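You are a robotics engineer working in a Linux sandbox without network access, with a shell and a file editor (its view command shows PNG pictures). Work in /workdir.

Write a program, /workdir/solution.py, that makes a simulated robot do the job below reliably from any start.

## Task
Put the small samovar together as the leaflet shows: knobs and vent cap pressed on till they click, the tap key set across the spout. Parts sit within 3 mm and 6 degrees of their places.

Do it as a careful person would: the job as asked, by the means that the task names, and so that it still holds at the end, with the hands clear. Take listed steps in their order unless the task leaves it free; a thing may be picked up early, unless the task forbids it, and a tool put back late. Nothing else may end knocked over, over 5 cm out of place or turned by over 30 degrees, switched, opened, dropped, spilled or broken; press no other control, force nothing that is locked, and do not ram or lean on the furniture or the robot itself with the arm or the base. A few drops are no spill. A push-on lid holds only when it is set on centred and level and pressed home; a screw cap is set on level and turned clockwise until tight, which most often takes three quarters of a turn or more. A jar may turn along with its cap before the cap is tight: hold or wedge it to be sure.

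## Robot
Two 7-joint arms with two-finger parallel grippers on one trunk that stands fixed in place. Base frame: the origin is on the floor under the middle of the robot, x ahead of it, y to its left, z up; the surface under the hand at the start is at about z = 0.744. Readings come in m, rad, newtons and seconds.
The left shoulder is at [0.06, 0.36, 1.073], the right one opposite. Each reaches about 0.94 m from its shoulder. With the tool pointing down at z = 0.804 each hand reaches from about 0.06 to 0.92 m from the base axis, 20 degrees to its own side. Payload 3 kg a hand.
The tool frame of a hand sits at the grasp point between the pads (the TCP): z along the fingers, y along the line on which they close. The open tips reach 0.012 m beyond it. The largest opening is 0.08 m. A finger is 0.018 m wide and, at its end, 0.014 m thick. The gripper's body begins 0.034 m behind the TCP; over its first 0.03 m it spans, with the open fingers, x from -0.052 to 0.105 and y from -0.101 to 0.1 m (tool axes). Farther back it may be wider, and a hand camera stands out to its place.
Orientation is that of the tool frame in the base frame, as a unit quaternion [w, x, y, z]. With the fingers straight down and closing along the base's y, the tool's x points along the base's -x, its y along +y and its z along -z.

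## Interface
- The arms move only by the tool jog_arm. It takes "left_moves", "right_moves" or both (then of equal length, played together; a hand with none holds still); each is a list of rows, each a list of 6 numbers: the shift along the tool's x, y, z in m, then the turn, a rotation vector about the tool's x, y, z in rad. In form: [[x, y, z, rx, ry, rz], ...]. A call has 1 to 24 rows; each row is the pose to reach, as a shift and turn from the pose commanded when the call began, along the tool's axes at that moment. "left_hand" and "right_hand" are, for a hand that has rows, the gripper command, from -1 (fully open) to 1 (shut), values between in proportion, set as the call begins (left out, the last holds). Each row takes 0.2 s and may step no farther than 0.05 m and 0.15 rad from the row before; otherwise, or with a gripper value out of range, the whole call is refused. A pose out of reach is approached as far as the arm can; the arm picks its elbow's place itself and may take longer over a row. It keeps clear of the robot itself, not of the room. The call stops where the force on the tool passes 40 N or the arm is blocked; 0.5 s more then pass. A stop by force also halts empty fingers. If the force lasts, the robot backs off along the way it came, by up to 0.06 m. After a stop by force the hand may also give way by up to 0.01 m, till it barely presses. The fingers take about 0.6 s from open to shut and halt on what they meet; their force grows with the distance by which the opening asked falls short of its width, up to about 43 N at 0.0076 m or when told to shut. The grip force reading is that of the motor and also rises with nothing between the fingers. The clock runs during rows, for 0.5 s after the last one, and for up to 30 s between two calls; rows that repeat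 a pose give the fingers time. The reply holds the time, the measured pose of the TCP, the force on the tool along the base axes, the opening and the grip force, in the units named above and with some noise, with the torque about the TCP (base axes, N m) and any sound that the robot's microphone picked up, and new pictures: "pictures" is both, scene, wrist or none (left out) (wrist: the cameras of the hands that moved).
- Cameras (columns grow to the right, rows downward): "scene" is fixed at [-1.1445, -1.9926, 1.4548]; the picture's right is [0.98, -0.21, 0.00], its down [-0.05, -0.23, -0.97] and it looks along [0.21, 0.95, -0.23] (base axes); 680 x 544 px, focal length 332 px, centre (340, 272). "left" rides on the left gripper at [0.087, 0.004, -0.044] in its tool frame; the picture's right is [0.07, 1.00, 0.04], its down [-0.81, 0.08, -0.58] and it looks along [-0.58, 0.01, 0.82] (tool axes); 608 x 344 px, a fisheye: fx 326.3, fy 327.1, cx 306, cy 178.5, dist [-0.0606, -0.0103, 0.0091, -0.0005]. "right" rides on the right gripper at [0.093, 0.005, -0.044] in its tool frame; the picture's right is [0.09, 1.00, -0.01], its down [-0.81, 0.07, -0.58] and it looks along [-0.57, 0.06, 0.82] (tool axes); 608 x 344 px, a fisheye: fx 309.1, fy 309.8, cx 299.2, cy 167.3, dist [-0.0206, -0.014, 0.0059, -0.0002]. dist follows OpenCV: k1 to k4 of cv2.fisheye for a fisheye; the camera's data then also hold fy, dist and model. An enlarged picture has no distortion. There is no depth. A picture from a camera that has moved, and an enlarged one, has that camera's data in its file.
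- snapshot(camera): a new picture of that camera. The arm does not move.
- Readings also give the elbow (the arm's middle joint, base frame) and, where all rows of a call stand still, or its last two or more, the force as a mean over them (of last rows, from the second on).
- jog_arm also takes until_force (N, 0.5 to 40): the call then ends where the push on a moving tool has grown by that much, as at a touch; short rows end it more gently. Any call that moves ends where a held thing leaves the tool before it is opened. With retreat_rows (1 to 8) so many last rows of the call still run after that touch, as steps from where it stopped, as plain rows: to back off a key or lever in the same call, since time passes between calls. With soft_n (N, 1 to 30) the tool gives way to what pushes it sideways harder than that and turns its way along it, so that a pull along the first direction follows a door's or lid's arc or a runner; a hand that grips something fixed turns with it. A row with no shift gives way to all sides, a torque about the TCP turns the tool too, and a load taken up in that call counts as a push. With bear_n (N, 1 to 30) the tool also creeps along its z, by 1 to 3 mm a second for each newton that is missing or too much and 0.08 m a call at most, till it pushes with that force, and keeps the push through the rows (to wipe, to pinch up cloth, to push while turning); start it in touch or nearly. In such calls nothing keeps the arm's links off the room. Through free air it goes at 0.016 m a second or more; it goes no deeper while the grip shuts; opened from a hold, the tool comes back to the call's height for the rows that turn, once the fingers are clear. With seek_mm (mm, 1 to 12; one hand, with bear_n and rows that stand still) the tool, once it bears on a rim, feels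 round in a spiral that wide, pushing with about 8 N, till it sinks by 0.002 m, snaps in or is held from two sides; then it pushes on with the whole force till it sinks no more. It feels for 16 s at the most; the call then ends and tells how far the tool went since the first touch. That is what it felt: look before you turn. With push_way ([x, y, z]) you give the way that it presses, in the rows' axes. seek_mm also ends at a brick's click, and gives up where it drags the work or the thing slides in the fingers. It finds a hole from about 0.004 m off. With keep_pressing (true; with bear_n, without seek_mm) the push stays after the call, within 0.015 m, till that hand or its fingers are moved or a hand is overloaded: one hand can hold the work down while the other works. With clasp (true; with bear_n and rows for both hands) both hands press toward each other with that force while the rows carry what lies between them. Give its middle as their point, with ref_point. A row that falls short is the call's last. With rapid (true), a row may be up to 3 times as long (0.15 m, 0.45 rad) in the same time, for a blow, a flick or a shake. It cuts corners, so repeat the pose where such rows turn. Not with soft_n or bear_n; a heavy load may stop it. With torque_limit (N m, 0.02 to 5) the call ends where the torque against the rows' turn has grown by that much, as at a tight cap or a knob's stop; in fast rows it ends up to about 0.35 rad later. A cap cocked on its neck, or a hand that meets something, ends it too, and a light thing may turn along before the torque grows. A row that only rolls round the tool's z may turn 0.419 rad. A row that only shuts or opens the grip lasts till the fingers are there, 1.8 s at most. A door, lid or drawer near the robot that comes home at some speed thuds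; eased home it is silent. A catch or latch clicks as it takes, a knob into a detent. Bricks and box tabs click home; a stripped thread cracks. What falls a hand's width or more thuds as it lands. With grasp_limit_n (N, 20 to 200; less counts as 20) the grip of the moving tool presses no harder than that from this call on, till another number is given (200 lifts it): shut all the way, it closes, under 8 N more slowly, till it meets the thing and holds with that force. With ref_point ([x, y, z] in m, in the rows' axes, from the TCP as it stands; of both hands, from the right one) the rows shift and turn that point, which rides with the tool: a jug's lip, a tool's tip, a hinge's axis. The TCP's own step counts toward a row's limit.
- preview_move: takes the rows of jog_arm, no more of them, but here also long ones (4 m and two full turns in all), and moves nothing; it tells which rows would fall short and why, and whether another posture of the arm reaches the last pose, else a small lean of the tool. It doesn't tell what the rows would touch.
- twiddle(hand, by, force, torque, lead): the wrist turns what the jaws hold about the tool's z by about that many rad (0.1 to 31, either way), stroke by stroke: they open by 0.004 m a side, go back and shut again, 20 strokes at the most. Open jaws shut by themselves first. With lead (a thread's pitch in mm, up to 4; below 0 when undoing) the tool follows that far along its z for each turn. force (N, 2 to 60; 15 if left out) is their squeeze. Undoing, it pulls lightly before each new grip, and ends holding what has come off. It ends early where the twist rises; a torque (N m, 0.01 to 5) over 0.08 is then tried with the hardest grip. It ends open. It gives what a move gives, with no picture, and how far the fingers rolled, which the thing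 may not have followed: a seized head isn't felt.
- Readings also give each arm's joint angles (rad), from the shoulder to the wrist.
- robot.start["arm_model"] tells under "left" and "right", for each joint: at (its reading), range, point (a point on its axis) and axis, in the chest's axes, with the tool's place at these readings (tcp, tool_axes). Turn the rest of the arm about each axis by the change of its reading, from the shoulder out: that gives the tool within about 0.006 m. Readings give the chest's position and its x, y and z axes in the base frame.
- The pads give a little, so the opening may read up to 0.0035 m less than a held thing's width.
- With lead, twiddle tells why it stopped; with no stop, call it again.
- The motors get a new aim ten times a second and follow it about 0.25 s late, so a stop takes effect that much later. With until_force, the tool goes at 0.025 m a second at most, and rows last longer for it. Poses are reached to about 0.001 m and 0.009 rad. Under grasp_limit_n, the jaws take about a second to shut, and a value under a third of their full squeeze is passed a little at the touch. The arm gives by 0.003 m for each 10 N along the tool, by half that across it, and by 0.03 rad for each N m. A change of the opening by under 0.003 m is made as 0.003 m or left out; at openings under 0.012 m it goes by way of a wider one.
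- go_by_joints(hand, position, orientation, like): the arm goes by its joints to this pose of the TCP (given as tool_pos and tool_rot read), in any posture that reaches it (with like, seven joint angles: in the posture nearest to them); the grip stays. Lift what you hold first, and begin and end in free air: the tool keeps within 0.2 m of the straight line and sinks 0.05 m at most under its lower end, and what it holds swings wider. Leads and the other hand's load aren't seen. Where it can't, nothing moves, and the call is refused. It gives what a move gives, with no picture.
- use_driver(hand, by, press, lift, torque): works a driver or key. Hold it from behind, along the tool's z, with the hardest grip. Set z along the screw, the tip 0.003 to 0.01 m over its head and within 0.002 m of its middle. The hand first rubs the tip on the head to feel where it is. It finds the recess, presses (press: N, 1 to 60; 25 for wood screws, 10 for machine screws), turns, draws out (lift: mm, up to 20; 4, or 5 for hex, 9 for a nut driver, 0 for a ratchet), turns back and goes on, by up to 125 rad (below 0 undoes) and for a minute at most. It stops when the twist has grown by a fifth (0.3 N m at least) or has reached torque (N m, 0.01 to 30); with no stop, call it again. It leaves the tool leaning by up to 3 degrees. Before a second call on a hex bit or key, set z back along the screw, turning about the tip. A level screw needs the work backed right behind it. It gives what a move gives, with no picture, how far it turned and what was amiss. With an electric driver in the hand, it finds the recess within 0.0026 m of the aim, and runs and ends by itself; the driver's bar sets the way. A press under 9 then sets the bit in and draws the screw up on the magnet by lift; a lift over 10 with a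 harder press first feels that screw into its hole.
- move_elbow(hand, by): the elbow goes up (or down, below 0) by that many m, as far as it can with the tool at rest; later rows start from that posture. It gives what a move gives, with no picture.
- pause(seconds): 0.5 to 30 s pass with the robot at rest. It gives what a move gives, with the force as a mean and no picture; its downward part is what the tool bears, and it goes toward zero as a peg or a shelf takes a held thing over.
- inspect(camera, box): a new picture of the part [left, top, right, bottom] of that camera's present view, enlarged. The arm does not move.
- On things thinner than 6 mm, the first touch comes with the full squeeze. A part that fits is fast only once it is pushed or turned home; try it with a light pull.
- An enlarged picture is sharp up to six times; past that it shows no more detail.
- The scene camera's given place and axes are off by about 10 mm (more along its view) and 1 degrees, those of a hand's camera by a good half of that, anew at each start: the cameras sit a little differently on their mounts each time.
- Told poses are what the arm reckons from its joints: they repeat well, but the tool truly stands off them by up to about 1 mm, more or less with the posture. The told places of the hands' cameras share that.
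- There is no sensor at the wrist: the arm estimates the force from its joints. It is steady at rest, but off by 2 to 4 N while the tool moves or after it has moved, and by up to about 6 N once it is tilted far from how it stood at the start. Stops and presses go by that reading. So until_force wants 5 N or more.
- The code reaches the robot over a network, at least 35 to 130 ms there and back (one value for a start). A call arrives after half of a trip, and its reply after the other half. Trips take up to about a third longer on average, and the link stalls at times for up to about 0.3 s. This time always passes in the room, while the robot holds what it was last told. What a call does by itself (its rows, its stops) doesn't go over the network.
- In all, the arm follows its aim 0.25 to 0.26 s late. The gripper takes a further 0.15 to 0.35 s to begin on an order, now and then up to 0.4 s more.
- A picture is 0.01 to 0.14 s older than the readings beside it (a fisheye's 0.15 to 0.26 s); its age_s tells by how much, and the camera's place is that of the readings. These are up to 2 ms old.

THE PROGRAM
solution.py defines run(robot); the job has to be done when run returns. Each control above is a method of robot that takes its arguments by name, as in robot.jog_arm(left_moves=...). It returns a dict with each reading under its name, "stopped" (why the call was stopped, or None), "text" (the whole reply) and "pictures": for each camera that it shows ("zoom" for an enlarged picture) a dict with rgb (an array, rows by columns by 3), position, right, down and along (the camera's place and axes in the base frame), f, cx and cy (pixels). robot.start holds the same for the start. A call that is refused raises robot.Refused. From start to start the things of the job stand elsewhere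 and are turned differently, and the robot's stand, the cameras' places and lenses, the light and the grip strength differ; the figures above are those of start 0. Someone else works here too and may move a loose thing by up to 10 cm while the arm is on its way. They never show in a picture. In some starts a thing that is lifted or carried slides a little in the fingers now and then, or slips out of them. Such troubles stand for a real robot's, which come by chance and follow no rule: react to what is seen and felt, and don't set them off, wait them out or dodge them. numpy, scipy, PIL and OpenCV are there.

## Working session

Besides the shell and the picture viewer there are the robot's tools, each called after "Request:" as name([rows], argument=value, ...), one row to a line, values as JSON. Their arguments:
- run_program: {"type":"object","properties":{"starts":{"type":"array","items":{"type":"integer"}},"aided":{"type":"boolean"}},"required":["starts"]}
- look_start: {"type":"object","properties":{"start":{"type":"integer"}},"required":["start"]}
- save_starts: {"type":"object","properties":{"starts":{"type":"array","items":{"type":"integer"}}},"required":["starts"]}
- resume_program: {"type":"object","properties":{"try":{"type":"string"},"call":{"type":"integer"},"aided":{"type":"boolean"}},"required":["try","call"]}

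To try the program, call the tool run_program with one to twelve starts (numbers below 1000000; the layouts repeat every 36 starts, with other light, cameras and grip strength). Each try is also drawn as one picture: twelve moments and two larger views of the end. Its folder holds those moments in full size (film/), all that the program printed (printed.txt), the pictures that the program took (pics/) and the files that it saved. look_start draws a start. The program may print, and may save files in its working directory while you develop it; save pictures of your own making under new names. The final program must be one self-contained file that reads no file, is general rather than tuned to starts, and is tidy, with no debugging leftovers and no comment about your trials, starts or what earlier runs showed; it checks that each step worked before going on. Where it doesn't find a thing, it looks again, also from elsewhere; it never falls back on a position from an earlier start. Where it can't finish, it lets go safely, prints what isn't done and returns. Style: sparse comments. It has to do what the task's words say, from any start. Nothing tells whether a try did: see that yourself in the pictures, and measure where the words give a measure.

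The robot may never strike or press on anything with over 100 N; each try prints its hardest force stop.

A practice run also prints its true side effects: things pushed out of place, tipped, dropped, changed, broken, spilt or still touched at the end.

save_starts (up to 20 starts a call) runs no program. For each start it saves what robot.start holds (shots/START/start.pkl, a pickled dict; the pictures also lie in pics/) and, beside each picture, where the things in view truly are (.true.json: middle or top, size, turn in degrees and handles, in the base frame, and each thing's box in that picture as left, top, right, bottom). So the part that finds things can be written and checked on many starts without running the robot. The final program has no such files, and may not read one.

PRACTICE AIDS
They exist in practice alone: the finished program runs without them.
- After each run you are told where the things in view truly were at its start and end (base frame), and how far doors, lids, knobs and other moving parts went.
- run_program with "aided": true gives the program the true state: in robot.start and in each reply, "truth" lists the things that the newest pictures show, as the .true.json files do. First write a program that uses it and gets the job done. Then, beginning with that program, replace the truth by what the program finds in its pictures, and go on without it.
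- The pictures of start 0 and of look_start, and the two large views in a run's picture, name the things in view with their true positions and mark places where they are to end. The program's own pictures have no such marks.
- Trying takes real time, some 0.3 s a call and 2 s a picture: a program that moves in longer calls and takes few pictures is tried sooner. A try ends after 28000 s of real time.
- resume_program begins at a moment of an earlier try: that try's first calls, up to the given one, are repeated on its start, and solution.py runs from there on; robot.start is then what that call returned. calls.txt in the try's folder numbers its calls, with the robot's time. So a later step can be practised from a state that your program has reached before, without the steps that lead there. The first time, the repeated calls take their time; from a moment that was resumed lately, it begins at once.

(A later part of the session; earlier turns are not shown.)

```bash
cd /workdir && cat src/g_arm.py src/h_room.py
```

```text
def row_count(A, B):
    """How many rows a straight move takes at a safe speed."""
    shift, turn = apart(A, B)
    if min(A[2, 3], B[2, 3]) > TABLE_GUESS + 0.34:
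        return max(shift / (45 * MM), turn / 0.14)
    return max(shift / (24 * MM), (A[2, 3] - B[2, 3]) / (12 * MM), turn / 0.09)


class Arm:
    """One arm with its gripper and camera."""

    def __init__(self, robot, name):
        self.robot, self.name = robot, name
        start = robot.start
        chest = frame(start["chest position"], np.array(start["chest axes"]).T)
        self.chain = Chain(start["arm_model"][name], chest)
        self.side = self.chain.side
        self.home = frame([0.33, 0.56 * self.side, 1.12], DOWN)
        self.clicked = False
        self.read(start)
        self.goal = frame(self.pose[:3, 3], self.chain.tool[:3, :3])
        self.opening = self.width
        self.camera = Camera()
        self.lens = View(start["pictures"][name], self.camera)
        self.mount = inv(self.goal) @ self.lens.told
        q = self.q * [0, 1, 0, 1, 0, 1, 1]
        q[0] = self.bearing(self.home[:3, 3]) * self.chain.axes[0, 2]
        path = self.chain.paths(self.chain.forward(q[None])[0][0], self.home[None], 0)
        self.posture = self.chain.follow(q, path)[0][0, -1]
        self.load, self.hold, self.origin = None, None, None
        self.held_width, self.free_opening = 0, 0

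    def read(self, reply):
        w, x, y, z = reply[f"{self.name}_tool_rot"]
        self.pose = frame(reply[f"{self.name}_tool_pos"], Rotation.from_quat([x, y, z, w]).as_matrix())
        self.q = np.array(reply[f"{self.name}_joint angles"])
        self.width = reply[f"{self.name}_grip_width"]
        self.force = np.array(reply[f"{self.name}_force"])
        self.squeeze = reply[f"{self.name}_gripper_force"]
        self.clicked |= any(line.startswith("heard") and ("snap" in line or "click" in line)
                            for line in reply["text"].splitlines())
        self.still = False

    def run(self, poses, step=45 * MM, strained=False, **options):
        """Goes through the poses, slowly where it is among the things. Gives the reason if it was stopped."""
        while len(poses):
            rows = []
            for A, B in zip([self.goal, *poses], poses):
                n = int(max(apart(A, B)[0] / step, row_count(A, B))) + 1
                rows += [between(A, B, (k + 1) / n) for k in range(n)]
            rows, poses = rows[:24], rows[24:]
            steps = [inv(self.goal) @ T for T in rows]
            options[f"{self.name}_moves"] = [np.r_[T[:3, 3], rotvec(T[:3, :3])].tolist() for T in steps]
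            reply = self.robot.jog_arm(**options)
            self.read(reply)
            self.goal = rows[-1]
            shift, turn = apart(self.goal, self.pose)
            if reply["stopped"] or (not strained and (shift > 1.5 * MM or turn > DEG)):
                self.goal = frame(self.pose[:3, 3], (self.pose if turn > DEG else self.goal)[:3, :3])
            if reply["stopped"] or (poses and shift > 30 * MM):
                return reply["stopped"] or "it fell short"
        return None

    def reach(self, T, within=1.2 * MM):
        """Takes out what error a move to T has left."""
        for _ in range(3):
            if within < apart(self.pose, T)[0] < 20 * MM:
                self.run([frame(self.goal[:3, 3] + T[:3, 3] - self.pose[:3, 3], T[:3, :3])])
        shift, turn = apart(self.pose, T)
        return shift < max(within, 3 * MM) and turn < 2 * DEG

    def take_posture(self, T, q):
        x, y, z, w = Rotation.from_matrix(T[:3, :3]).as_quat().tolist()
        try:
            reply = self.robot.go_by_joints(hand=self.name, position=T[:3, 3].tolist(),
                                            orientation=[w, x, y, z], like=q.tolist())
        except self.robot.Refused as refusal:
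            return str(refusal)
        self.read(reply)
        self.goal = self.pose if reply["stopped"] else T
        return reply["stopped"]

    def room_at(self, poses):
        """How far from their limits the joints would be at each pose (rad)."""
        room = self.chain.follow(self.posture, self.chain.paths(self.home, poses, 0)[:, CROSSING])[1]
        return np.where(room.min(1) > -1, room[:, -1], -1)

    def grip(self, opening, **options):
        self.opening = float(np.clip(opening, 0, WIDEST))
        options[f"{self.name}_hand"] = 1 - 2 * self.opening / WIDEST
        for _ in range(3):
            if not self.run([self.goal] * 2, strained=True, **options):
                break

    def open(self):
        if self.opening < WIDEST:
            self.grip(WIDEST)

    def rest(self):
        if not self.still:
            self.read(self.robot.pause(seconds=0.5))
            self.still = True

    def view_from(self, T):
        """The camera's geometry with the tool at T."""
        view = copy.copy(self.lens)
        view.told = T @ self.mount
        return view

    def snapshot(self):
        self.rest()
        return View(self.robot.snapshot(camera=self.name)["pictures"][self.name], self.camera)

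    def zoom(self, X, radius):
        """An enlarged picture of the ball round X."""
        self.rest()
        view = self.view_from(self.pose)
        side = int(np.clip(2 * radius / view.pixel_size(X), 56, view.size.min()))
        corner = np.clip(view.project(X) - side / 2, 0, view.size - side).astype(int).tolist()
        reply = self.robot.inspect(camera=self.name, box=corner + [c + side for c in corner])
        return View(reply["pictures"]["zoom"], self.camera)

    def sight(self, X, azimuth, elevation, distance):
        """The tool pose from which the camera looks at X."""
        mount = self.mount @ self.camera.error
        R = rot_z(azimuth) @ rot_y(elevation - np.arcsin(mount[2, 2])) @ DOWN
        return frame(X - R @ carry(mount, [0, 0, distance]), R)

    def bearing(self, X):
        return heading(X - self.chain.shoulder)


# ---------------------------------------------------------------- the room

Route = namedtuple("Route", "path swing end")
SWINGS = (0, 0.5, -0.5, 1.0, -1.0)
TOPSY = 115 * DEG
# Directions to look from, in degrees off the line from the shoulder.
ANY_SIDE = (0, 40, -40, 80, -80, 120, -120)
SIDES = (20, -20), (100, 80, 120, 60), (-100, -80, -120, -60)


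def standing(T):
    return abs(T[2, 2]) > np.cos(25 * DEG)


class Thing:
    """A part and where it is."""

    def __init__(self, name, shape, T, score=1.0):
        self.name, self.shape, self.T, self.score = name, shape, T, score
        self.seated, self.evidence = False, 0.0

    @property
    def sure(self):
        return self.score > (0.64 if self.name in DARK else 0.7)

    @property
    def middle(self):
        return carry(self.T, self.shape.middle)

    @property
    def spot(self):
        return np.r_[self.middle[:2], carry(self.T, self.shape.corners)[:, 2].min()]

    @property
    def cloud(self):
        return carry(self.T, self.shape.cloud)

    @property
    def opening(self):
        return self.size("width") + 10 * MM

    @property
    def tilt(self):
        return angle(self.T[:3, 2], UP)

    @property
    def roll(self):
        """How far a lying part is turned about its axis from having its y level."""
        return 0.0 if standing(self.T) else np.arctan2(self.T[2, 1], -self.T[2, 0])

    def size(self, what):
        part = PARTS[self.name]
        if self.name == "key" and abs(np.sin(self.roll)) > 0.6:
            part = KEY_ON_EDGE
        elif self.tilt > TOPSY:
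            part = UPENDED.get(self.name, part)
        return getattr(part, what) * MM * self.shape.scale


class Obstacles:
    """Points that the hand, its load and the arm must keep off."""

    def __init__(self, points, table):
        self.points, self.table, self.tree = points, table, cKDTree(points)

    def gap(self, X, limit):
        near = self.tree.query(X, distance_upper_bound=limit)[0]
        return np.minimum(np.minimum(near, limit), X[..., 2] - self.table)

    def hand_gap(self, T, opening, limit=20 * MM):
        centre, half = hand_boxes(opening)
        local = carry(inv(T), self.points)
        near = (local > (centre - half).min(0) - limit) & (local < (centre + half).max(0) + limit)
        gap = norm(np.maximum(np.abs(local[near.all(1), None] - centre) - half, 0)).min(initial=limit)
        return min(gap, 4 * (carry(T, hand_corners(opening))[..., 2].min() - self.table))

    def loaded_gap(self, T, opening, load, limit):
        gap = self.hand_gap(T, opening, limit)
        return gap if load is None else min(gap, self.gap(carry(T, load), limit).min())

    def passable(self, path, opening, load, margin):
        """Whether a path keeps the margin, or nearly as much as its ends do."""
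        ends = [(T, self.loaded_gap(T, opening, load, margin)) for T in (path[0], path[-1])]
        for T in path[1:-1]:
            needed = min(gap + 0.1 * apart(T, end)[0] for end, gap in ends)
            if self.loaded_gap(T, opening, load, margin) < 0.7 * min(needed, margin) - MM:
                return False
        return True

    def skim(self, path, opening, load, margin):
        """The heights that carry a load along a path just clear of what is under it."""
        outline = np.r_[load, hand_corners(opening).reshape(-1, 3)]
        heights = []
        for T in path:
            floor = self.table + margin - (outline @ T[2, :3]).min()
            z = floor + 0.26
            while z > floor:
                spare = self.loaded_gap(shifted(T, (z - T[2, 3]) * UP), opening, load, 0.08) - margin
                if spare < 3 * MM:
                    break
                z = max(floor, z - spare - 4 * MM)
            heights.append(z)
        heights[0], heights[-1] = path[0, 2, 3], path[-1, 2, 3]
        k = np.arange(len(path))
        return (heights - 50 * MM * np.maximum(np.abs(k[:, None] - k) - 0.7, 0)).max(1)


def longest(flags, weights):
    """The stretch of true flags that has the most weight."""
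    stretches = ndimage.label(flags)[0]
    return stretches == np.bincount(stretches, flags * weights).argmax()


def leaflet_points(cells, blocked, low, views):
    """The leaflet is a sheet that leans back from the straight front of a large blocked region."""
    far = cells[:, 0, 0] > 0.66
    x, y = cells[far, 0, 0][blocked[far].argmax(0)], cells[0, :, 1]
    inner = (x > 0.68) & (x < 1.0)
    if inner.sum() < 10:
        return np.zeros((0, 3))
    lines = [(slope, a - slope * b) for slope in np.arange(-0.6, 0.6, 0.02) for a, b in np.c_[x, y][inner][::4]]
    line = max(lines, key=lambda line: (np.abs(np.polyval(line, y) - x)[inner] < 6 * MM).sum())
    foot = np.c_[np.polyval(line, y), y, 0 * y + cells[0, 0, 2]]
    sill = (low & (np.abs(cells[..., 0] - foot[:, 0]) < 8 * MM)).any(0)
    sill = ndimage.binary_dilation(ndimage.binary_opening(sill, np.ones(12)), iterations=3)
    behind = np.where(sill, 0, x - foot[:, 0])
    on_line = np.abs(behind) < 20 * MM
    core = np.flatnonzero(longest(behind < 20 * MM, on_line) & on_line)
    back = 0.52 * unit(np.array([1, -line[0], 0]))
    levels = np.arange(0, 0.29, 0.01)
    sheet = foot + 0.02 * back + levels[1:11, None, None] * (UP + back)
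    solid = np.all([view.sample(view.bare(), view.project(sheet), False).sum(0) < 3 for view in views], 0)
    solid[core[0] + 3:core[-1] - 2] = True
    foot = foot[longest(ndimage.binary_dilation(solid), on_line)]
    return np.concatenate([foot[::2] + z * (UP + back) for z in levels]
                          + [foot[[0, -1]] + z * UP + d * back for z in levels for d in np.arange(z, 0.36, 0.02)])


def thinned(path):
    kept = [path[0]]
    for T, after in zip(path[1:], path[2:]):
        bent = angle(T[:3, 3] - kept[-1][:3, 3], after[:3, 3] - T[:3, 3]) > 0.3
        if row_count(kept[-1], after) > 0.98 or (bent and apart(kept[-1], T)[0] > MM):
            kept.append(T)
    return kept[1:] + [path[-1]]


def stroke(*poses):
    return np.array([poses[0]] + [between(A, B, k / 5) for A, B in zip(poses, poses[1:]) for k in range(1, 6)])


class Room:
    """What stands on the table, how to look at it and how to get the arms round it."""

    def __init__(self, robot):
        self.arms = [Arm(robot, name) for name in ("left", "right")]
        self.table = TABLE_GUESS
        self.kit, self.body, self.things = None, None, []
        self.clutter = grid(*TABLE_AREA, 0.02, TABLE_GUESS + 0.28).reshape(-1, 3)
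        self.spots = np.zeros((0, 3))
        self.spurned = []

    def obstacles(self, without=None):
        points = [self.clutter] + [thing.cloud for thing in self.things if thing is not without]
        if self.body:
            points.append(carry(self.body.T, self.kit["trim"].cloud))
        return Obstacles(np.concatenate(points), self.table)

    def with_only(self, things):
        """A copy of the room to plan in, with these things in it. The body comes first."""
        room = copy.copy(self)
        room.things = [copy.copy(thing) if thing.seated else thing for thing in things]
        room.body = room.things[0]
        return room

    def on_table(self, T):
        return T[2, 3] < self.table + 0.068

    def rise(self, thing, T):
        """How far a thing at T has to go up to be free."""
        return 22 * MM if self.on_table(T) else thing.size("travel") + HOVER

    def links_clear(self, arm, track, obstacles, slack):
        centres, radii = arm.chain.spheres(track)
        other = self.arms[arm is self.arms[0]]
        theirs, sizes = other.chain.spheres(other.posture[None])
        return ((obstacles.gap(centres, 0.12) > radii + 8 * MM * slack).all()
                and (norm(centres[:, :, None] - theirs[0]) > radii[:, None] + sizes + 0.03 * slack).all()
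                and centres[:, :9, 0].min() > 0.14 + 0.02 * slack and centres[..., 0].max() < 0.99 - 0.02 * slack)

    def route(self, arm, start, q, poses, opening, obstacles, load=None, margin=20 * MM, low=False, slack=1):
        """A free way to the first of the poses, from which the arm can go straight on through the others."""
        top = max(start[2, 3], poses[0][2, 3])
        high = max(top + 0.02, self.table + 0.3)
        ways = [(0, 0), (top, 0), (top + 0.05, 0), (top, 0.6), (high, 0), (high, 0.6), (high + 0.07, 0),
                (high + 0.07, 0.5), (high + 0.07, -0.5), (high + 0.07, 1.2)]
        if low:
            heights = obstacles.skim(arm.chain.paths(start, poses[0][None], 0)[0, CROSSING], opening, load, margin)
            ways[:0] = [(np.maximum(heights, self.table + z), 0) for z in (0, 0.08, 0.13)]
        paths = np.concatenate([arm.chain.paths(start, poses[0][None], *way) for way in ways])
        onward = np.tile(stroke(*poses), (len(ways), 1, 1, 1))
        out, back = paths[:, :-8], np.concatenate([paths[:, -9:], onward], 1)
        tracks, room = arm.chain.follow(q, out)
        good = room.min(1) > np.clip(room[:, 0] - 0.01, -0.3, 0.05 * slack)
        for swing in SWINGS if len(poses) > 1 else (0,):
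            if not good.any():
< truncated lines 339-345 >
...      and obstacles.passable(paths[k], opening, load, margin))
                    if good[k]:
                        return Route(paths[k], like if swing else None, track[-1])
        return None

    def go(self, arm, *poses, margin=20 * MM, slacks=(1, 0), within=2.5 * MM):
        """Takes the hand to the first of the poses. False if there is no way."""
        shift, turn = apart(arm.goal, poses[0])
        if shift < 5 * MM and turn < DEG and len(poses) == 1:
            return True
        load = arm.load and carry(arm.hold, arm.load.shape.cloud)
        obstacles = self.obstacles(arm.load)
        for slack in slacks:
            route = self.route(arm, arm.goal, arm.q, poses, arm.width, obstacles, load, margin, bool(arm.load), slack)
            if route:
                break
        else:
            return False
        if route.swing is None:
            stop = arm.run(thinned(route.path))
        else:
            stop = (arm.run(thinned(route.path[:-8])) or arm.take_posture(arm.goal, route.swing)
                    or arm.run(thinned(route.path[-9:])))
        if stop or not arm.reach(poses[0], within):
            raise Lost(f"the {arm.name} arm was stopped on its way" if stop else f"the {arm.name} arm fell short")
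        return True

    def visit(self, arm, T, margin=20 * MM):
        """Takes an empty hand to a viewpoint. False if it doesn't get there."""
        try:
            return self.go(arm, T, margin=margin, slacks=(1,), within=20 * MM)
        except Lost:
            return False

    def park(self, arm, leeway=0.4):
        for back in (0, 0, 0.06):
            try:
                if self.go(arm, arm.home, slacks=(1, 0, -2), within=20 * MM):
                    break
            except Lost:
                pass
            rise = max(0, self.table + 0.36 - arm.goal[2, 3])
            arm.run([shifted(arm.goal, np.array([-back, 0, rise]))], until_force=15)
        if np.abs(arm.q - arm.posture).max() > leeway or apart(arm.pose, arm.home)[0] > 0.02:
            arm.take_posture(arm.home, arm.posture)

    def make_way(self, arm):
        self.park(self.arms[arm is self.arms[0]])

    def nearest_arms(self, X):
        return sorted(self.arms, key=lambda arm: norm(X - arm.chain.shoulder) + 0.3 * norm(X - arm.pose[:3, 3]))

    def overview(self, offset=0.0):
        """Whole pictures of the table from all sides."""
        views = []
        for arm in self.arms:
            self.make_way(arm)
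            self.park(arm)
            arm.open()
            for x, y, turn in ((0.38, 0.25, 0), (0.66, 0.12, -20), (0.68, 0.5, -90)):
                R = rot_z(arm.side * turn * DEG)
                if self.visit(arm, frame([x, arm.side * y, 1.15] + arm.side * offset * R[:, 1], R @ DOWN)):
                    views.append(arm.snapshot())
        return views

    def survey(self, views):
        """Maps what is in the way. Gives the cells that hold something not yet known."""
        cells, heights = relief(views, self.table)
        wide = ndimage.binary_opening(np.pad(heights > 0, 12, constant_values=True), np.ones((11, 11)))
        labels, _ = ndimage.label(wide[12:-12, 12:-12] & ~self.covered(cells))
        blocked = np.isin(labels, labels[(heights > 0.29) & (labels > 0)])
        rest = (heights > 0) | specks(cells + 8 * MM * UP, views)
        rest &= ~ndimage.binary_dilation(blocked, iterations=2) & ~self.covered(cells)
        top = cv2.convexHull(np.argwhere(heights.T == 0).astype(np.int32))
        top = cv2.fillConvexPoly(np.zeros(rest.shape, np.uint8), top, 1)
        rest &= ndimage.binary_erosion(top, iterations=5) & (cells[..., 0] < 0.98)
        patches = ndimage.label(rest, np.ones((3, 3)))[0]
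        sizeable = rest & (np.bincount(patches.ravel())[patches] > 7)
        self.clutter = np.concatenate([leaflet_points(cells, blocked, rest, views)] + [
            cells[sizeable & (heights >= z)] + z * UP for z in np.arange(5, 70, 6) * MM])
        self.spots = cells[ndimage.distance_transform_edt(np.pad(~blocked, 1))[1:-1, 1:-1] * CELL > 0.09]
        return cells, rest

    def covered(self, cells):
        clouds = [thing.cloud for thing in self.things] + [carry(self.body.T, self.kit["trim"].cloud)]
        points = np.concatenate(clouds)
        low = np.concatenate([cloud[:, 2] < self.table + (0.02 if thing is self.body else 0.07)
                              for thing, cloud in zip(self.things + [self.body], clouds)])
        near = cKDTree(points[low, :2]).query(cells[..., :2], distance_upper_bound=0.01)[0] < 8 * MM
        return ndimage.binary_fill_holes(near)

    def measure_body(self, offset):
        """Finds the body, and by it the table's height, the parts' size and how the cameras sit.

        Gives the whole pictures of the table, or None if the pictures don't bear the result out.
        """
        for arm in self.arms:
            arm.camera.error = np.eye(4)
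        overview = self.overview(offset)
        self.set_body(*find_body(overview))
        self.survey(overview)
        views = []
        for arm in self.arms[::-1]:
            self.make_way(arm)
            for turn, elevation, distance in ((60, 30, 0.36), (40, 70, 0.25), (-50, 50, 0.24),
                                              (-15, 15, 0.24), (0, 50, 0.42)):
                for ease in (0, 0.25, 0.5, 0.75, 1):
                    azimuth = arm.bearing(self.body.middle) - arm.side * turn * (1 - ease) * DEG
                    pitch = (elevation + ease * (40 - elevation)) * DEG
                    stand = arm.sight(self.body.middle, azimuth, pitch, distance + 0.04 * ease)
                    if self.visit(arm, stand, 40 * MM):
                        views.append(arm.zoom(self.body.middle, 0.14))
                        break
        shape, T = self.body.shape, self.body.T
        sightings = [sighting(shape, T, view) for view in views]
        self.set_body(*calibrate(shape, T, views, (6, 4, 3, 2, 2), sightings))
        supports = [Trace(self.body.shape, self.body.T, view).support() for view in views]
        return overview if len(views) > 6 and np.sort(supports)[1] > 0.45 else None

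    def set_body(self, T, scale):
        self.kit, self.table = make_kit(scale), T[2, 3]
        self.body = Thing("body", self.kit["body"], T)
        self.body.seated = True
        self.things = [self.body]

    def riders(self, host):
        return [thing for thing in self.things[1:] if thing.seated and SEATS[thing.name][0] == host.name]

    def move(self, thing, T):
        """Notes a new pose for a thing and all that sits on it."""
        for rider in self.riders(thing):
            self.move(rider, T @ inv(thing.T) @ rider.T)
        thing.T = T

    def outline(self, host):
        """A thing's shape together with what has clicked onto it, and those parts."""
        riders = [thing for thing in self.riders(host) if thing.name in CLICKS]
        lathes = [Lathe(thing.shape.lathes[0].a / MM, carry(inv(host.T), thing.T[:3, 3]) / host.shape.scale / MM)
                  for thing in riders]
        return Shape(host.shape.lathes + lathes, host.shape.scale, host.shape.pinned), riders

    def follow_body(self, overview=()):
        """Measures anew where the body stands and how its lid is turned. False if it isn't seen there."""
        body = self.body
        if overview and (on_bare(body.cloud, overview) > 0.02 or tap_support(body.shape, body.T, overview) < 0.3):
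            T = frame(np.r_[body_spot(overview)[:2], self.table])
            for radius in (0.08, 0.02):
                guesses = [T @ spun(a * DEG) for a in range(0, 360, 6)]
                T = locate(body.shape, guesses, overview, radius, (80, 80) + ON_TABLE[2:])[0]
            self.move(body, tap_first(body.shape, T, overview))
            self.survey(overview)
        view = self.peer(body.middle, 0.14, 0.36, body)
        if view is None:
            return False
        guesses = [body.T @ spun(a * DEG) for a in range(-20, 21, 4)]
        T, support = locate(body.shape, guesses, [view], 35 * MM, ON_TABLE, others=self.around(body.middle, 0.1, body))
        if support < 0.5:
            return False
        self.move(body, T)
        for lid in set(self.named("lid")) & set(self.riders(body)):
            shape, riders = self.outline(lid)
            others = self.around(lid.middle, 0.1, lid, *riders)
            self.move(lid, turn_by_pins(shape, lid.T, view, others, 40))
        return True

    def peer(self, X, radius, distance, thing=None, turns=ANY_SIDE):
        """An enlarged picture of the ball round X from where nothing else hides it, or None."""
        obstacles = self.obstacles()
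        others = [other.cloud for other in self.things if not (thing and other.seated)]
        blinds = cKDTree(np.concatenate(others + [self.clutter[norm(self.clutter - X) > radius], [X - UP]]))

        def in_sight(eye):
            return blinds.query(np.linspace(X + 25 * MM * unit(eye - X), eye, 80))[0].min() > 12 * MM

        for arm in self.arms:
            view = arm.view_from(arm.pose)
            ray = X - view.eye
            if (0 in turns and view.inside(view.project(X), 0.8 * radius / view.pixel_size(X))
                    and angle(ray, view.T[:3, 2]) < 20 * DEG and angle(ray, -UP) < 55 * DEG
                    and norm(ray) < 1.4 * distance and in_sight(view.eye)):
                return arm.zoom(X, radius)
        for elevation, arm, turn in itertools.product((50, 35, 70), self.nearest_arms(X), turns):
            T = arm.sight(X, arm.bearing(X) - arm.side * turn * DEG, elevation * DEG, distance)
            if (in_sight(arm.view_from(T).eye) and obstacles.hand_gap(T, WIDEST) >= 20 * MM
                    and arm.room_at(T[None])[0] > 0.15):
                self.make_way(arm)
                if self.visit(arm, T):
                    arm.open()
                    return arm.zoom(X, radius)
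        return None

    def wanted(self):
        """The parts that aren't surely found."""
        return [name for name in PARTS if sum(thing.sure for thing in self.named(name)) < STEPS.count(name)]

    def take_stock(self, overview, variant=0):
        """Looks closely at whatever the whole pictures show on the table; in the later variants from the sides."""
        turns = SIDES[variant] + ANY_SIDE[1:] if variant else ANY_SIDE
        self.things = [thing for thing in self.things
                       if thing.seated or (thing.sure and on_bare(thing.cloud, overview) < 0.04)]
        cells, unknown = self.survey(overview)
        closeups = []
        while unknown.any() and self.wanted():
            depth = ndimage.gaussian_filter(ndimage.distance_transform_edt(unknown), 1) * unknown
            spot, size = cells.reshape(-1, 3)[depth.argmax()], depth.max() * CELL
            if size < 1.5 * MM:
                break
            view = next((view for X, view in closeups if norm(X - spot) < 32 * MM), None)
            if view is None:
                view = self.peer(spot + 20 * MM * UP, 55 * MM + size / 2, 0.3, turns=turns)
                closeups += [(spot, view)] if view else []
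            thing = view and self.identify(self.wanted(), spot, view, overview, 15 * MM + size / 3, None, variant > 0)
            if thing and not thing.sure:
                view = self.peer(thing.middle, thing.shape.radius + 30 * MM, 0.25, thing, SIDES[1] + SIDES[2])
                again = view and self.identify(self.wanted(), thing.spot, view, overview, thorough=False)
                thing = max(thing, again or thing, key=lambda thing: thing.score)
            if thing:
                self.add(thing)
                unknown &= ~self.covered(cells)
            unknown &= norm(cells - spot) > max(size, 10 * MM) + CELL
        self.survey(overview)

    def add(self, thing):
        self.things.append(thing)
        same = self.named(thing.name)
        if len(same) > STEPS.count(thing.name):
            self.things.remove(min(same, key=lambda other: other.score + other.seated))

    def named(self, name):
        return [thing for thing in self.things if thing.name == name]

    def seats(self, name):
        """The free seats for a part."""
        host, places = SEATS[name]
        host = self.named(host)[0]
        poses = [host.T @ frame(np.array(p) * MM * host.shape.scale) for p in places]
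        taken = [thing.T for thing in self.named(name) if thing.seated]
        return [T for T in poses if all(apart(T, other)[0] > 0.02 for other in taken)]

    def around(self, X, radius, *without):
        """The shapes and poses of the things that may hide a place."""
        return [(thing.shape, thing.T) for thing in self.things
                if thing not in without and norm(thing.middle - X) < radius + thing.shape.radius]

    def identify(self, names, spot, view, overview=(), radius=18 * MM, without=None, thorough=True):
        """The part that stands or lies near this spot of a level surface, or None."""
        others = self.around(spot, 0.05, without)

        def fitted(name, rests, doubt, tries, least):
            shape = self.kit[name]
            guesses = [shape.lying(spot, yaw * DEG, tilt * DEG, roll * DEG) for tilt, roll in rests
                       for yaw in range(0, 360, 15 if tilt % 180 or name == "key" else 360)]
            if all(on_bare(carry(T, shape.cloud[::9]), overview) > 0.5 for T in guesses):
                return None
            T, support = locate(shape, guesses, [view], radius, doubt, others=others, tries=tries)
            thing = Thing(name, shape, T, support - 2 * on_bare(carry(T, shape.cloud), overview))
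            thing.evidence = (thing.score - 0.5) * Trace(shape, T, view, others).length
            taken = any(norm(other.middle - thing.middle) < 15 * MM for other in self.things if other is not without)
            return thing if thing.score > least and not taken and coloured_like(thing, view) else None

        found = [fitted(name, [rest], ON_TABLE, 3, 0.58) for name in names for rest in RESTS[name]]
        if thorough and len(names) < 3 and not any(thing and thing.sure for thing in found):
            for name in names:
                rests = itertools.product(range(15, 180, 15), range(0, 180, 30 if name == "key" else 180))
                found.append(fitted(name, rests, PROPPED, 12, 0.66))
        return max(filter(None, found), key=lambda thing: (thing.sure, thing.evidence), default=None)


def coloured_like(thing, view):
    """Whether the pixels within a thing are dark or not, as that part is."""
    away = ndimage.distance_transform_edt(view.silhouette(thing.shape, thing.T) == 0) * view.pixel_size(thing.middle)
    light = view.rgb.max(2)
    inside, round_it = light[away == 0], light[(away > 0) & (away < 3.5 * MM)]
    if min(len(inside), len(round_it)) < 50:
        return False
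    if thing.name in DARK:
        return np.percentile(inside, 70) < 0.82 * np.percentile(round_it, 60 if thing.score > 0.75 else 30)
    return np.percentile(inside, 70) > 0.4 * np.median(round_it)
```

```bash
cd /workdir && cat src/j_job.py
```

```text
# ---------------------------------------------------------------- the job

class Job(Room):
    """Takes the parts one by one to their seats."""

    def assemble(self):
        self.look_round()
        with contextlib.suppress(Failed):
            self.persist(self.make_room, "body", 3)
        for name in STEPS:
            self.persist(self.fit, name)
        self.square_lid()
        key = self.named("key")[0]
        self.things.remove(key)
        if not self.search_seats("key"):
            self.add(key)
        elif self.undone():
            self.persist(self.fit, "key")

    def square_lid(self):
        """Turns the lid back by a knob if the later steps have turned it."""
        lid = self.named("lid")[0]
        for attempt in range(4):
            self.follow_body()
            off = heading((inv(lid.T) @ self.body.T)[:, 0])
            if abs(off) < 3.5 * DEG:
                return
            knob = self.named("knob")[attempt % 2]
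            plan = plan_move(self, knob, knob.T)
            with contextlib.suppress(Failed):
                if plan:
                    self.approach(plan.arm, plan.opening, *pick_poses(self, knob, plan))
                    self.grasp(knob, plan)
                    self.swivel(plan.arm, lid.T, off)
        raise Failed("the lid's vent does not face the spout")

    def undone(self):
        return [name for k, name in enumerate(STEPS)
                if sum(thing.seated for thing in self.named(name)) < STEPS[:k + 1].count(name)]

    def look_round(self):
        for offset in (0, 0.04, -0.04):
            overview = self.measure_body(offset)
            if overview:
                return self.take_stock(overview)
        raise Failed("the body was not found")

    def make_room(self, *_):
        """Moves the body, while it is still bare, if it bars a part or a seat."""
        for thing in self.things[1:]:
            if not unbarred(self, thing):
                self.tow_body(plan_tow(self, [thing]))
        if not knobs_can_go_on(self):
            self.tow_body(plan_tow(self))

    def persist(self, step, name, attempts=10):
        for attempt in range(attempts):
            try:
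                return step(name, attempt)
            except Failed as trouble:
                print(f"{name}: {trouble}")
                self.put_back()
                if isinstance(trouble, Lost):
                    self.search(name, attempt % 3)
        raise Failed(f"the {name} could not be fitted")

    def put_back(self):
        """Sets down whatever a hand still holds, if possible where it came from."""
        for arm in self.arms:
            for _ in range(2):
                with contextlib.suppress(Failed):
                    if arm.load:
                        self.make_way(arm)
                        self.set_down(arm, arm.origin)
            if arm.load:
                arm.run([shifted(arm.goal, (self.table - arm.goal[2, 3]) * UP)], until_force=8)
                self.things.remove(self.release(arm))

    def stand_back(self):
        self.put_back()
        for arm in self.arms:
            self.park(arm)

    def search(self, name, variant):
        """Looks everything over, in one of three ways, after something has moved or fallen."""
        if name in self.wanted() and self.search_seats(name):
            return
        for aside in (0, 0.03, -0.03):
            overview = self.overview((0, 0.04, -0.04)[variant] + aside)
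            if self.follow_body(overview):
                break
        else:
            raise Failed("the body is no longer to be seen")
        self.take_stock(overview, variant)
        for lid in self.named("lid"):
            for turns in SIDES:
                if lid.seated and name in self.wanted():
                    top = carry(lid.T, 13 * MM * lid.shape.scale * UP)
                    view = self.peer(top, 0.09, 0.3, lid, turns)
                    thing = view and self.identify([name], top, view, radius=0.06)
                    if thing and thing.sure:
                        self.add(thing)

    def search_seats(self, name):
        """Whether a part that isn't known to be anywhere is on a seat of its own."""
        shape = self.kit[name]
        for seat in self.seats(name):
            thing = Thing(name, shape, seat)
            view = self.peer(carry(seat, 2 * shape.middle), shape.radius + 35 * MM, 0.25, name == "lid" and thing)
            if view is None:
                continue
            guesses = [shifted(seat @ spun(a * DEG), z * UP) for z in np.arange(0, thing.size("travel"), 3 * MM)
                       for a in range(0, 360 // KEYED.get(name, 360), 15)]
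            others = self.around(thing.middle, 0.05)
            thing.T, thing.score = locate(shape, guesses, [view], 3 * MM, (1, 1, 3, 2, 2, 10), others=others)
            if thing.sure:
                self.add(thing)
                return True
        return False

    def settled(self, thing, seat):
        """Whether a part is down on a seat, or only needs pressing."""
        T = inv(seat) @ thing.T
        high, askew = (thing.size("travel") + MM, 12 * DEG) if thing.name in CLICKS else (2 * MM, 3 * DEG)
        return -2 * MM < T[2, 3] < high and angle(T[:3, 2], UP) < askew and norm(T[:2, 3]) < 2.5 * MM

    def in_place(self, thing):
        folds = KEYED.get(thing.name, 0)
        return any(abs(wrap(folds * heading((inv(seat) @ thing.T)[:, 0]))) <= folds * 3 * DEG
                   for seat in self.seats(thing.name) if self.settled(thing, seat))

    def fit(self, name, attempt):
        if attempt in (4, 8) and all(thing.seated for thing in self.named(name)):
            self.tow_body(plan_tow(self))
        for _ in range(7):
            loose = [thing for thing in self.named(name) if not thing.seated]
            if not loose:
                raise Lost("it is not to be seen")
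            thing = next(filter(self.in_place, loose), None)
            if thing:
                thing.seated = name not in CLICKS or self.push_home(thing)
            else:
                thing, plan = plan_step(self, loose, goals_for(self, name))
                if plan is None and attempt:
                    thing, plan = plan_clearing(self, loose)
                if plan is None:
                    self.tow_body(plan_tow(self, loose, name) if attempt else None)
                    continue
                self.pick(thing, plan)
                if self.on_table(plan.goal):
                    self.set_down(plan.arm, plan.goal, plan.rough)
                elif upturned_lid(thing):
                    self.hand_over(plan.arm, plan.goal)
                elif self.settled(thing, plan.goal) and apart(thing.T, plan.goal)[1] < 35 * DEG:
                    self.swivel(plan.arm, thing.T, heading((inv(thing.T) @ plan.goal)[:, 0]))
                    thing.T = plan.goal
                    self.look_at_result(plan.arm, thing)
                else:
                    self.insert(plan.arm, plan.goal)
            if thing.seated:
                thing.score = 1.0
                return
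        raise Failed("it does not sit right")

    def tow_body(self, tow):
        """Slides the body over the table by its tap, once the way is clear."""
        if tow is None:
            raise Lost("no way was found to fetch it")
        arm, spots, opening = tow.arm, self.spots, tow.width + 14 * MM
        for thing in tow.blockers:
            self.spots = spots[cKDTree(np.array(tow.path + tow.poses)[:, :2, 3]).query(spots[:, :2])[0] > 0.17]
            plan = plan_step(self, [thing], ())[1]
            self.spots = spots
            if plan is None:
                raise Lost("no room could be made for the body")
            self.pick(thing, plan)
            self.set_down(plan.arm, plan.goal, plan.rough)
        self.approach(arm, opening, *tow.poses)
        moved = not arm.run(tow.poses[1:2], 10 * MM, until_force=12)
        if moved:
            arm.grip(0, grasp_limit_n=45)
            moved = abs(arm.width - tow.width) < 3.5 * MM and not arm.run(tow.poses[2:-1], 21 * MM, True)
            arm.grip(opening)
        arm.run([backed(arm.goal)], 15 * MM, until_force=12)
        if not moved:
            raise Lost("the body did not get to its new place")
        self.move(self.body, tow.path[-1])
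        self.search("body", 0)

    def picture_of(self, arm, focus, span, *things):
        """A new picture, and what may hide the things in it."""
        view = arm.zoom(focus, span)
        return view, self.around(focus, 0.05, *things) + [(Fingers(arm.width), view.told @ inv(arm.mount))]

    def approach(self, arm, opening, *poses, alone=True):
        if alone:
            self.make_way(arm)
        arm.grip(opening)
        self.spurned.append(poses[1])
        if not self.go(arm, *poses):
            self.park(arm, 0.05)
            if not self.go(arm, *poses):
                raise Failed("the arm found no way to it")
        self.spurned.pop()

    def pick(self, thing, plan):
        arm = plan.arm
        if np.inf in rehearse(self, thing, plan, self.obstacles(thing), parked=False):
            self.park(arm, 0.05)
        self.approach(arm, plan.opening, *pick_poses(self, thing, plan))
        view, others = self.picture_of(arm, thing.middle, thing.shape.radius + 12 * MM, thing)
        T, support = locate(thing.shape, [thing.T], [view], 12 * MM, ON_TABLE, others=others)
        other = self.identify([thing.name], thing.spot, view, without=thing, thorough=support < 0.65)
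        if other and other.evidence > 1.25 * (support - 0.5) * Trace(thing.shape, T, view, others[:-1]).length:
            T, support = other.T, other.score
        shift, turn = apart(thing.T, T)
        if support < (0.3 if shift < 2.5 * MM and turn < 4 * DEG else 0.5):
            self.things.remove(thing)
            self.spurned.append(thing.T @ plan.grip @ plan.roll)
            raise Lost("it is no longer where it was")
        thing.T = T
        if shift > 4 * MM or turn > 8 * DEG:
            raise Failed("it has shifted")
        self.grasp(thing, plan)
        self.check_load(arm)

    def grasp(self, thing, plan):
        arm, target = plan.arm, thing.T @ plan.grip @ plan.roll
        descent = [backed(target, d * MM) for d in (7, 4, 2, 1, 0)]
        stop = arm.run([backed(target, 0.8 * APPROACH)]) or arm.run(descent, 10 * MM, until_force=12)
        there = apart(arm.pose, target)[0] < 1.5 * MM if stop else arm.reach(target, 0.8 * MM)
        if not there:
            self.spurned.append(target)
            arm.run([backed(target)])
            raise Lost("the fingers met something on the way down")
        if thing.name == "key" and carry(thing.T, thing.size("grip") * UP)[2] < self.table + 9 * MM:
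            arm.run([shifted(arm.goal, -2.9 * MM * UP)], MM, strained=True)
        arm.grip(0, grasp_limit_n=45)
        arm.load, arm.hold, arm.origin = thing, plan.roll @ inv(arm.pose) @ thing.T, thing.T
        arm.held_width, arm.free_opening = arm.width if plan.rough else thing.size("width"), plan.opening

    def check_load(self, arm):
        empty = arm.squeeze < 10 or arm.width < 1.5 * MM
        if empty or not -4 * MM < arm.width - arm.held_width < 2 * MM:
            self.things.remove(arm.load if empty else self.release(arm))
            arm.load = None
            raise Lost("it is not in the fingers")

    def release(self, arm):
        thing, arm.load = arm.load, None
        arm.grip(max(arm.width + 10 * MM, arm.free_opening))
        arm.run([backed(arm.goal)], 15 * MM)
        return thing

    def look_at_load(self, arm):
        """Measures how the part sits in the fingers."""
        thing = arm.load
        thing.T = arm.pose @ arm.hold
        view, others = self.picture_of(arm, thing.middle, thing.shape.radius + 10 * MM, thing)
        tool = others[-1][1]
        guesses = [tool @ frame(d * MM * UP, rot_y(a * DEG)) @ arm.hold
                   for a in (0, -5, 5, -11, 11, -18, 18) for d in (0, 4)]
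        T, support = locate(thing.shape, guesses, [view], 6 * MM, (2, 1, 2, 3, 5, 2), False, tool[:3, :3], others)
        if support > 0.45:
            arm.hold = inv(tool) @ T
        thing.T = tool @ arm.hold

    def look_at_seat(self, arm, goal):
        """The goal pose anew, where a picture shows well what the part goes on."""
        thing = arm.load
        thing.T = arm.pose @ arm.hold
        host = self.named(SEATS[thing.name][0])[0]
        mouth = goal[:3, 3] + 0.5 * thing.size("travel") * UP
        if angle(arm.view_from(arm.pose).eye - mouth, UP) > 84 * DEG:
            return goal
        shape, riders = self.outline(host)
        view, others = self.picture_of(arm, mouth, 0.05, host, *riders)
        T, support = locate(shape, [host.T], [view], 4 * MM, (2, 2, 0.2, 0.01, 0.01, 1), others=others)
        if support < 0.3 and Trace(shape, T, view, others).length > 0.08:
            raise Lost("its seat is not where it was")
        if support > 0.55:
            goal = T @ inv(host.T) @ goal
            self.move(host, T)
        return goal

    def swivel(self, arm, axis, by):
        """Turns what the hand grips about a pose's z, without lifting it, and lets go."""
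        arm.run([axis @ spun(a) @ inv(axis) @ arm.goal for a in np.linspace(0, by, 8)], until_force=12)
        self.release(arm)

    def carry_over(self, arm, goal):
        arm.run([shifted(arm.goal, self.rise(arm.load, arm.pose @ arm.hold) * UP)], 15 * MM)
        self.check_load(arm)
        poses = place_poses(self, arm.load, goal, inv(arm.hold))
        there = False
        try:
            there = self.go(arm, *poses) or (not arm.run([backed(arm.goal)], until_force=12) and self.go(arm, *poses))
        finally:
            arm.rest()
            self.check_load(arm)
            self.spurned += [] if there else [poses[1]]
        if not there:
            raise Failed("the arm found no way to carry it")

    def set_down(self, arm, goal, rough=ROUGH):
        self.carry_over(arm, goal)
        if not rough:
            self.look_at_load(arm)
        target = goal @ inv(arm.hold)
        arm.run([shifted(target, self.rise(arm.load, goal) * UP)])
        arm.run([shifted(target, z * MM * UP) for z in np.arange(6.5, -1.1, -1.5)], 4 * MM, until_force=7)
        self.check_load(arm)
        thing = self.release(arm)
        self.things.remove(thing)
        thing.T = goal
        found = self.identify([thing.name], thing.spot, arm.zoom(thing.middle, thing.shape.radius + 20 * MM))
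        if found is None:
            raise Lost("it did not stay where it was set down")
        self.add(found)

    def hand_over(self, arm, goal):
        """Passes the lid to the other hand, which takes its collar and sets it down the right way up."""
        lid, other = arm.load, self.arms[arm is self.arms[0]]
        self.carry_over(arm, goal)
        lid.T = goal = arm.pose @ arm.hold
        facing = rot_x(-other.side * np.pi / 2) @ DOWN @ rot_z(-other.side * np.pi / 2)
        grip = frame((lid.shape.height + MM) * UP, goal[:3, :3].T @ facing)
        self.approach(other, lid.opening, backed(goal @ grip), goal @ grip, alone=False)
        view, others = self.picture_of(other, lid.middle, lid.shape.radius + 12 * MM, lid)
        guesses = [goal @ frame(z * MM * UP) for z in (0, 5, -5)]
        lid.T, support = locate(lid.shape, guesses, [view], 8 * MM, (3, 3, 3, 6, 0.1, 6), False, others=others)
        if support < 0.45:
            raise Lost("it is not seen in the fingers")
        lid.T = frame(lid.T[:3, 3], turn_onto(goal[:3, 2], lid.T[:3, 2]) @ goal[:3, :3])
        self.grasp(lid, Plan(other, grip, np.eye(4), None, lid.opening, EXACT, 0))
        self.release(arm)
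        self.park(arm)
        spot = next(spot for spot in free_spots(self, lid) if spot[1] * other.side > -0.15)
        other.origin = frame(spot, DOWN @ grip[:3, :3].T)
        self.set_down(other, other.origin)

    def insert(self, arm, goal):
        thing = arm.load
        travel = thing.size("travel")
        self.carry_over(arm, goal)
        arm.clicked = False
        for aside in [np.zeros(3)] * 2 + [rot_z(a * DEG)[0] * 2 * MM for a in (0, 180, 60, 240, 120, 300)]:
            goal = self.look_at_seat(arm, goal)
            target = self.line_up(arm, shifted(goal, aside), travel)
            depths = np.r_[2:9:2, 12:travel / MM:5, travel / MM + np.r_[2:11:2]] * MM
            arm.run([shifted(arm.goal, -d * UP) for d in depths], until_force=7)
            short = arm.pose[2, 3] - target[2, 3]
            if arm.clicked or (thing.name in CLICKS and -3 * MM < short < travel - MM):
                thing.seated = self.press(arm, target)
                short = max(arm.pose[2, 3] - target[2, 3], 0)
                if thing.seated or short < 3.5 * MM:
                    break
            self.check_load(arm)
            if -3 * MM < short < 3.5 * MM:
                break
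            arm.run([shifted(arm.goal, (travel + 30 * MM - short) * UP)], 10 * MM)
            if short < 0:
                raise Lost("its seat is not where it was")
        else:
            self.spurned.append(target)
            raise Lost("it would not go in")
        self.release(arm)
        thing.T = goal
        if not thing.seated:
            self.look_at_result(arm, thing)

    def line_up(self, arm, goal, travel):
        """Brings the part just over its seat. Gives the tool pose with the part home."""
        for _ in range(3):
            self.check_load(arm)
            self.look_at_load(arm)
            target = goal @ inv(arm.hold)
            if norm((arm.pose - target)[:2, 3]) < 4 * MM and apart(arm.pose, target)[1] < 3 * DEG:
                break
            arm.run([shifted(target, (travel + HOVER) * UP)], until_force=12)
        above = shifted(target, (travel + 4 * MM) * UP)
        if arm.run([above], 8 * MM, until_force=12):
            arm.run([shifted(arm.goal, 20 * MM * UP)])
            raise Lost("something is in the way over its seat")
        arm.reach(above, 0.6 * MM)
        return target

    def look_at_result(self, arm, thing):
        view, others = self.picture_of(arm, thing.middle, thing.shape.radius + 10 * MM, thing)
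        guesses = [shifted(thing.T, z * MM * UP) for z in (0, 3, 6)]
        thing.T, support = locate(thing.shape, guesses, [view], 3 * MM, (1.5, 1.5, 2, 2, 2, 4), others=others)
        if support < 0.5:
            self.things.remove(thing)
            raise Lost("it is not seen on its seat")

    def press(self, arm, target):
        """Pushes straight down harder and harder till the part clicks, then eases off. Whether it clicked."""
        idle, line = arm.force, arm.pose[:2, 3]
        for _ in range(18):
            push = norm(arm.force - idle)
            if arm.clicked or push > 31 or arm.pose[2, 3] < target[2, 3] - 3 * MM:
                break
            step = np.r_[0.8 * (line - arm.pose[:2, 3]).clip(-MM, MM), np.interp(push, (8, 22), (-3, -1)) * MM]
            if arm.run([shifted(arm.goal, step)] * 2, 1.5 * MM, strained=True):
                break
        arm.run([frame(arm.pose[:3, 3], arm.goal[:3, :3])], 3 * MM, strained=True)
        return arm.clicked

    def push_home(self, thing):
        """Presses a part that stands on its pin with the shut fingertips. Whether it is home."""
        seat = min(self.seats(thing.name), key=lambda T: apart(T, thing.T)[0])
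        plan = plan_move(self, thing, seat) or plan_move(self, thing, seat, rough=ROUGH)
        if plan is None:
            raise Failed("no way was found to press it")
        arm, R = plan.arm, (plan.goal @ plan.grip)[:3, :3]
        tip = R @ np.array([np.clip(-40 * R[2, 0], -6, 6), 0, 12]) * MM
        target = frame(carry(seat, 2 * thing.shape.middle) - tip, R)
        above = shifted(target, 25 * MM * UP)
        self.approach(arm, 0, above, shifted(target, 12 * MM * UP))
        arm.clicked = False
        arm.run([shifted(target, -3 * MM * UP)], 3 * MM, until_force=7)
        clicked = self.press(arm, target)
        arm.run([above, backed(above, 25 * MM)], 15 * MM)
        thing.T = seat
        if not clicked:
            self.spurned.append(plan.goal @ plan.grip)
            arm.grip(thing.opening)
            self.look_at_result(arm, thing)
        return clicked or thing.T[2, 3] - seat[2, 3] < MM


def run(robot):
    job = Job(robot)
    try:
        job.assemble()
    except Exception as trouble:
        print(f"Stopped: {trouble}. Not done: {', '.join(job.undone()) or 'the last checks'}.")
    else:
        print("The samovar is put together.")
    with contextlib.suppress(Failed, robot.Refused):
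        job.stand_back()
```

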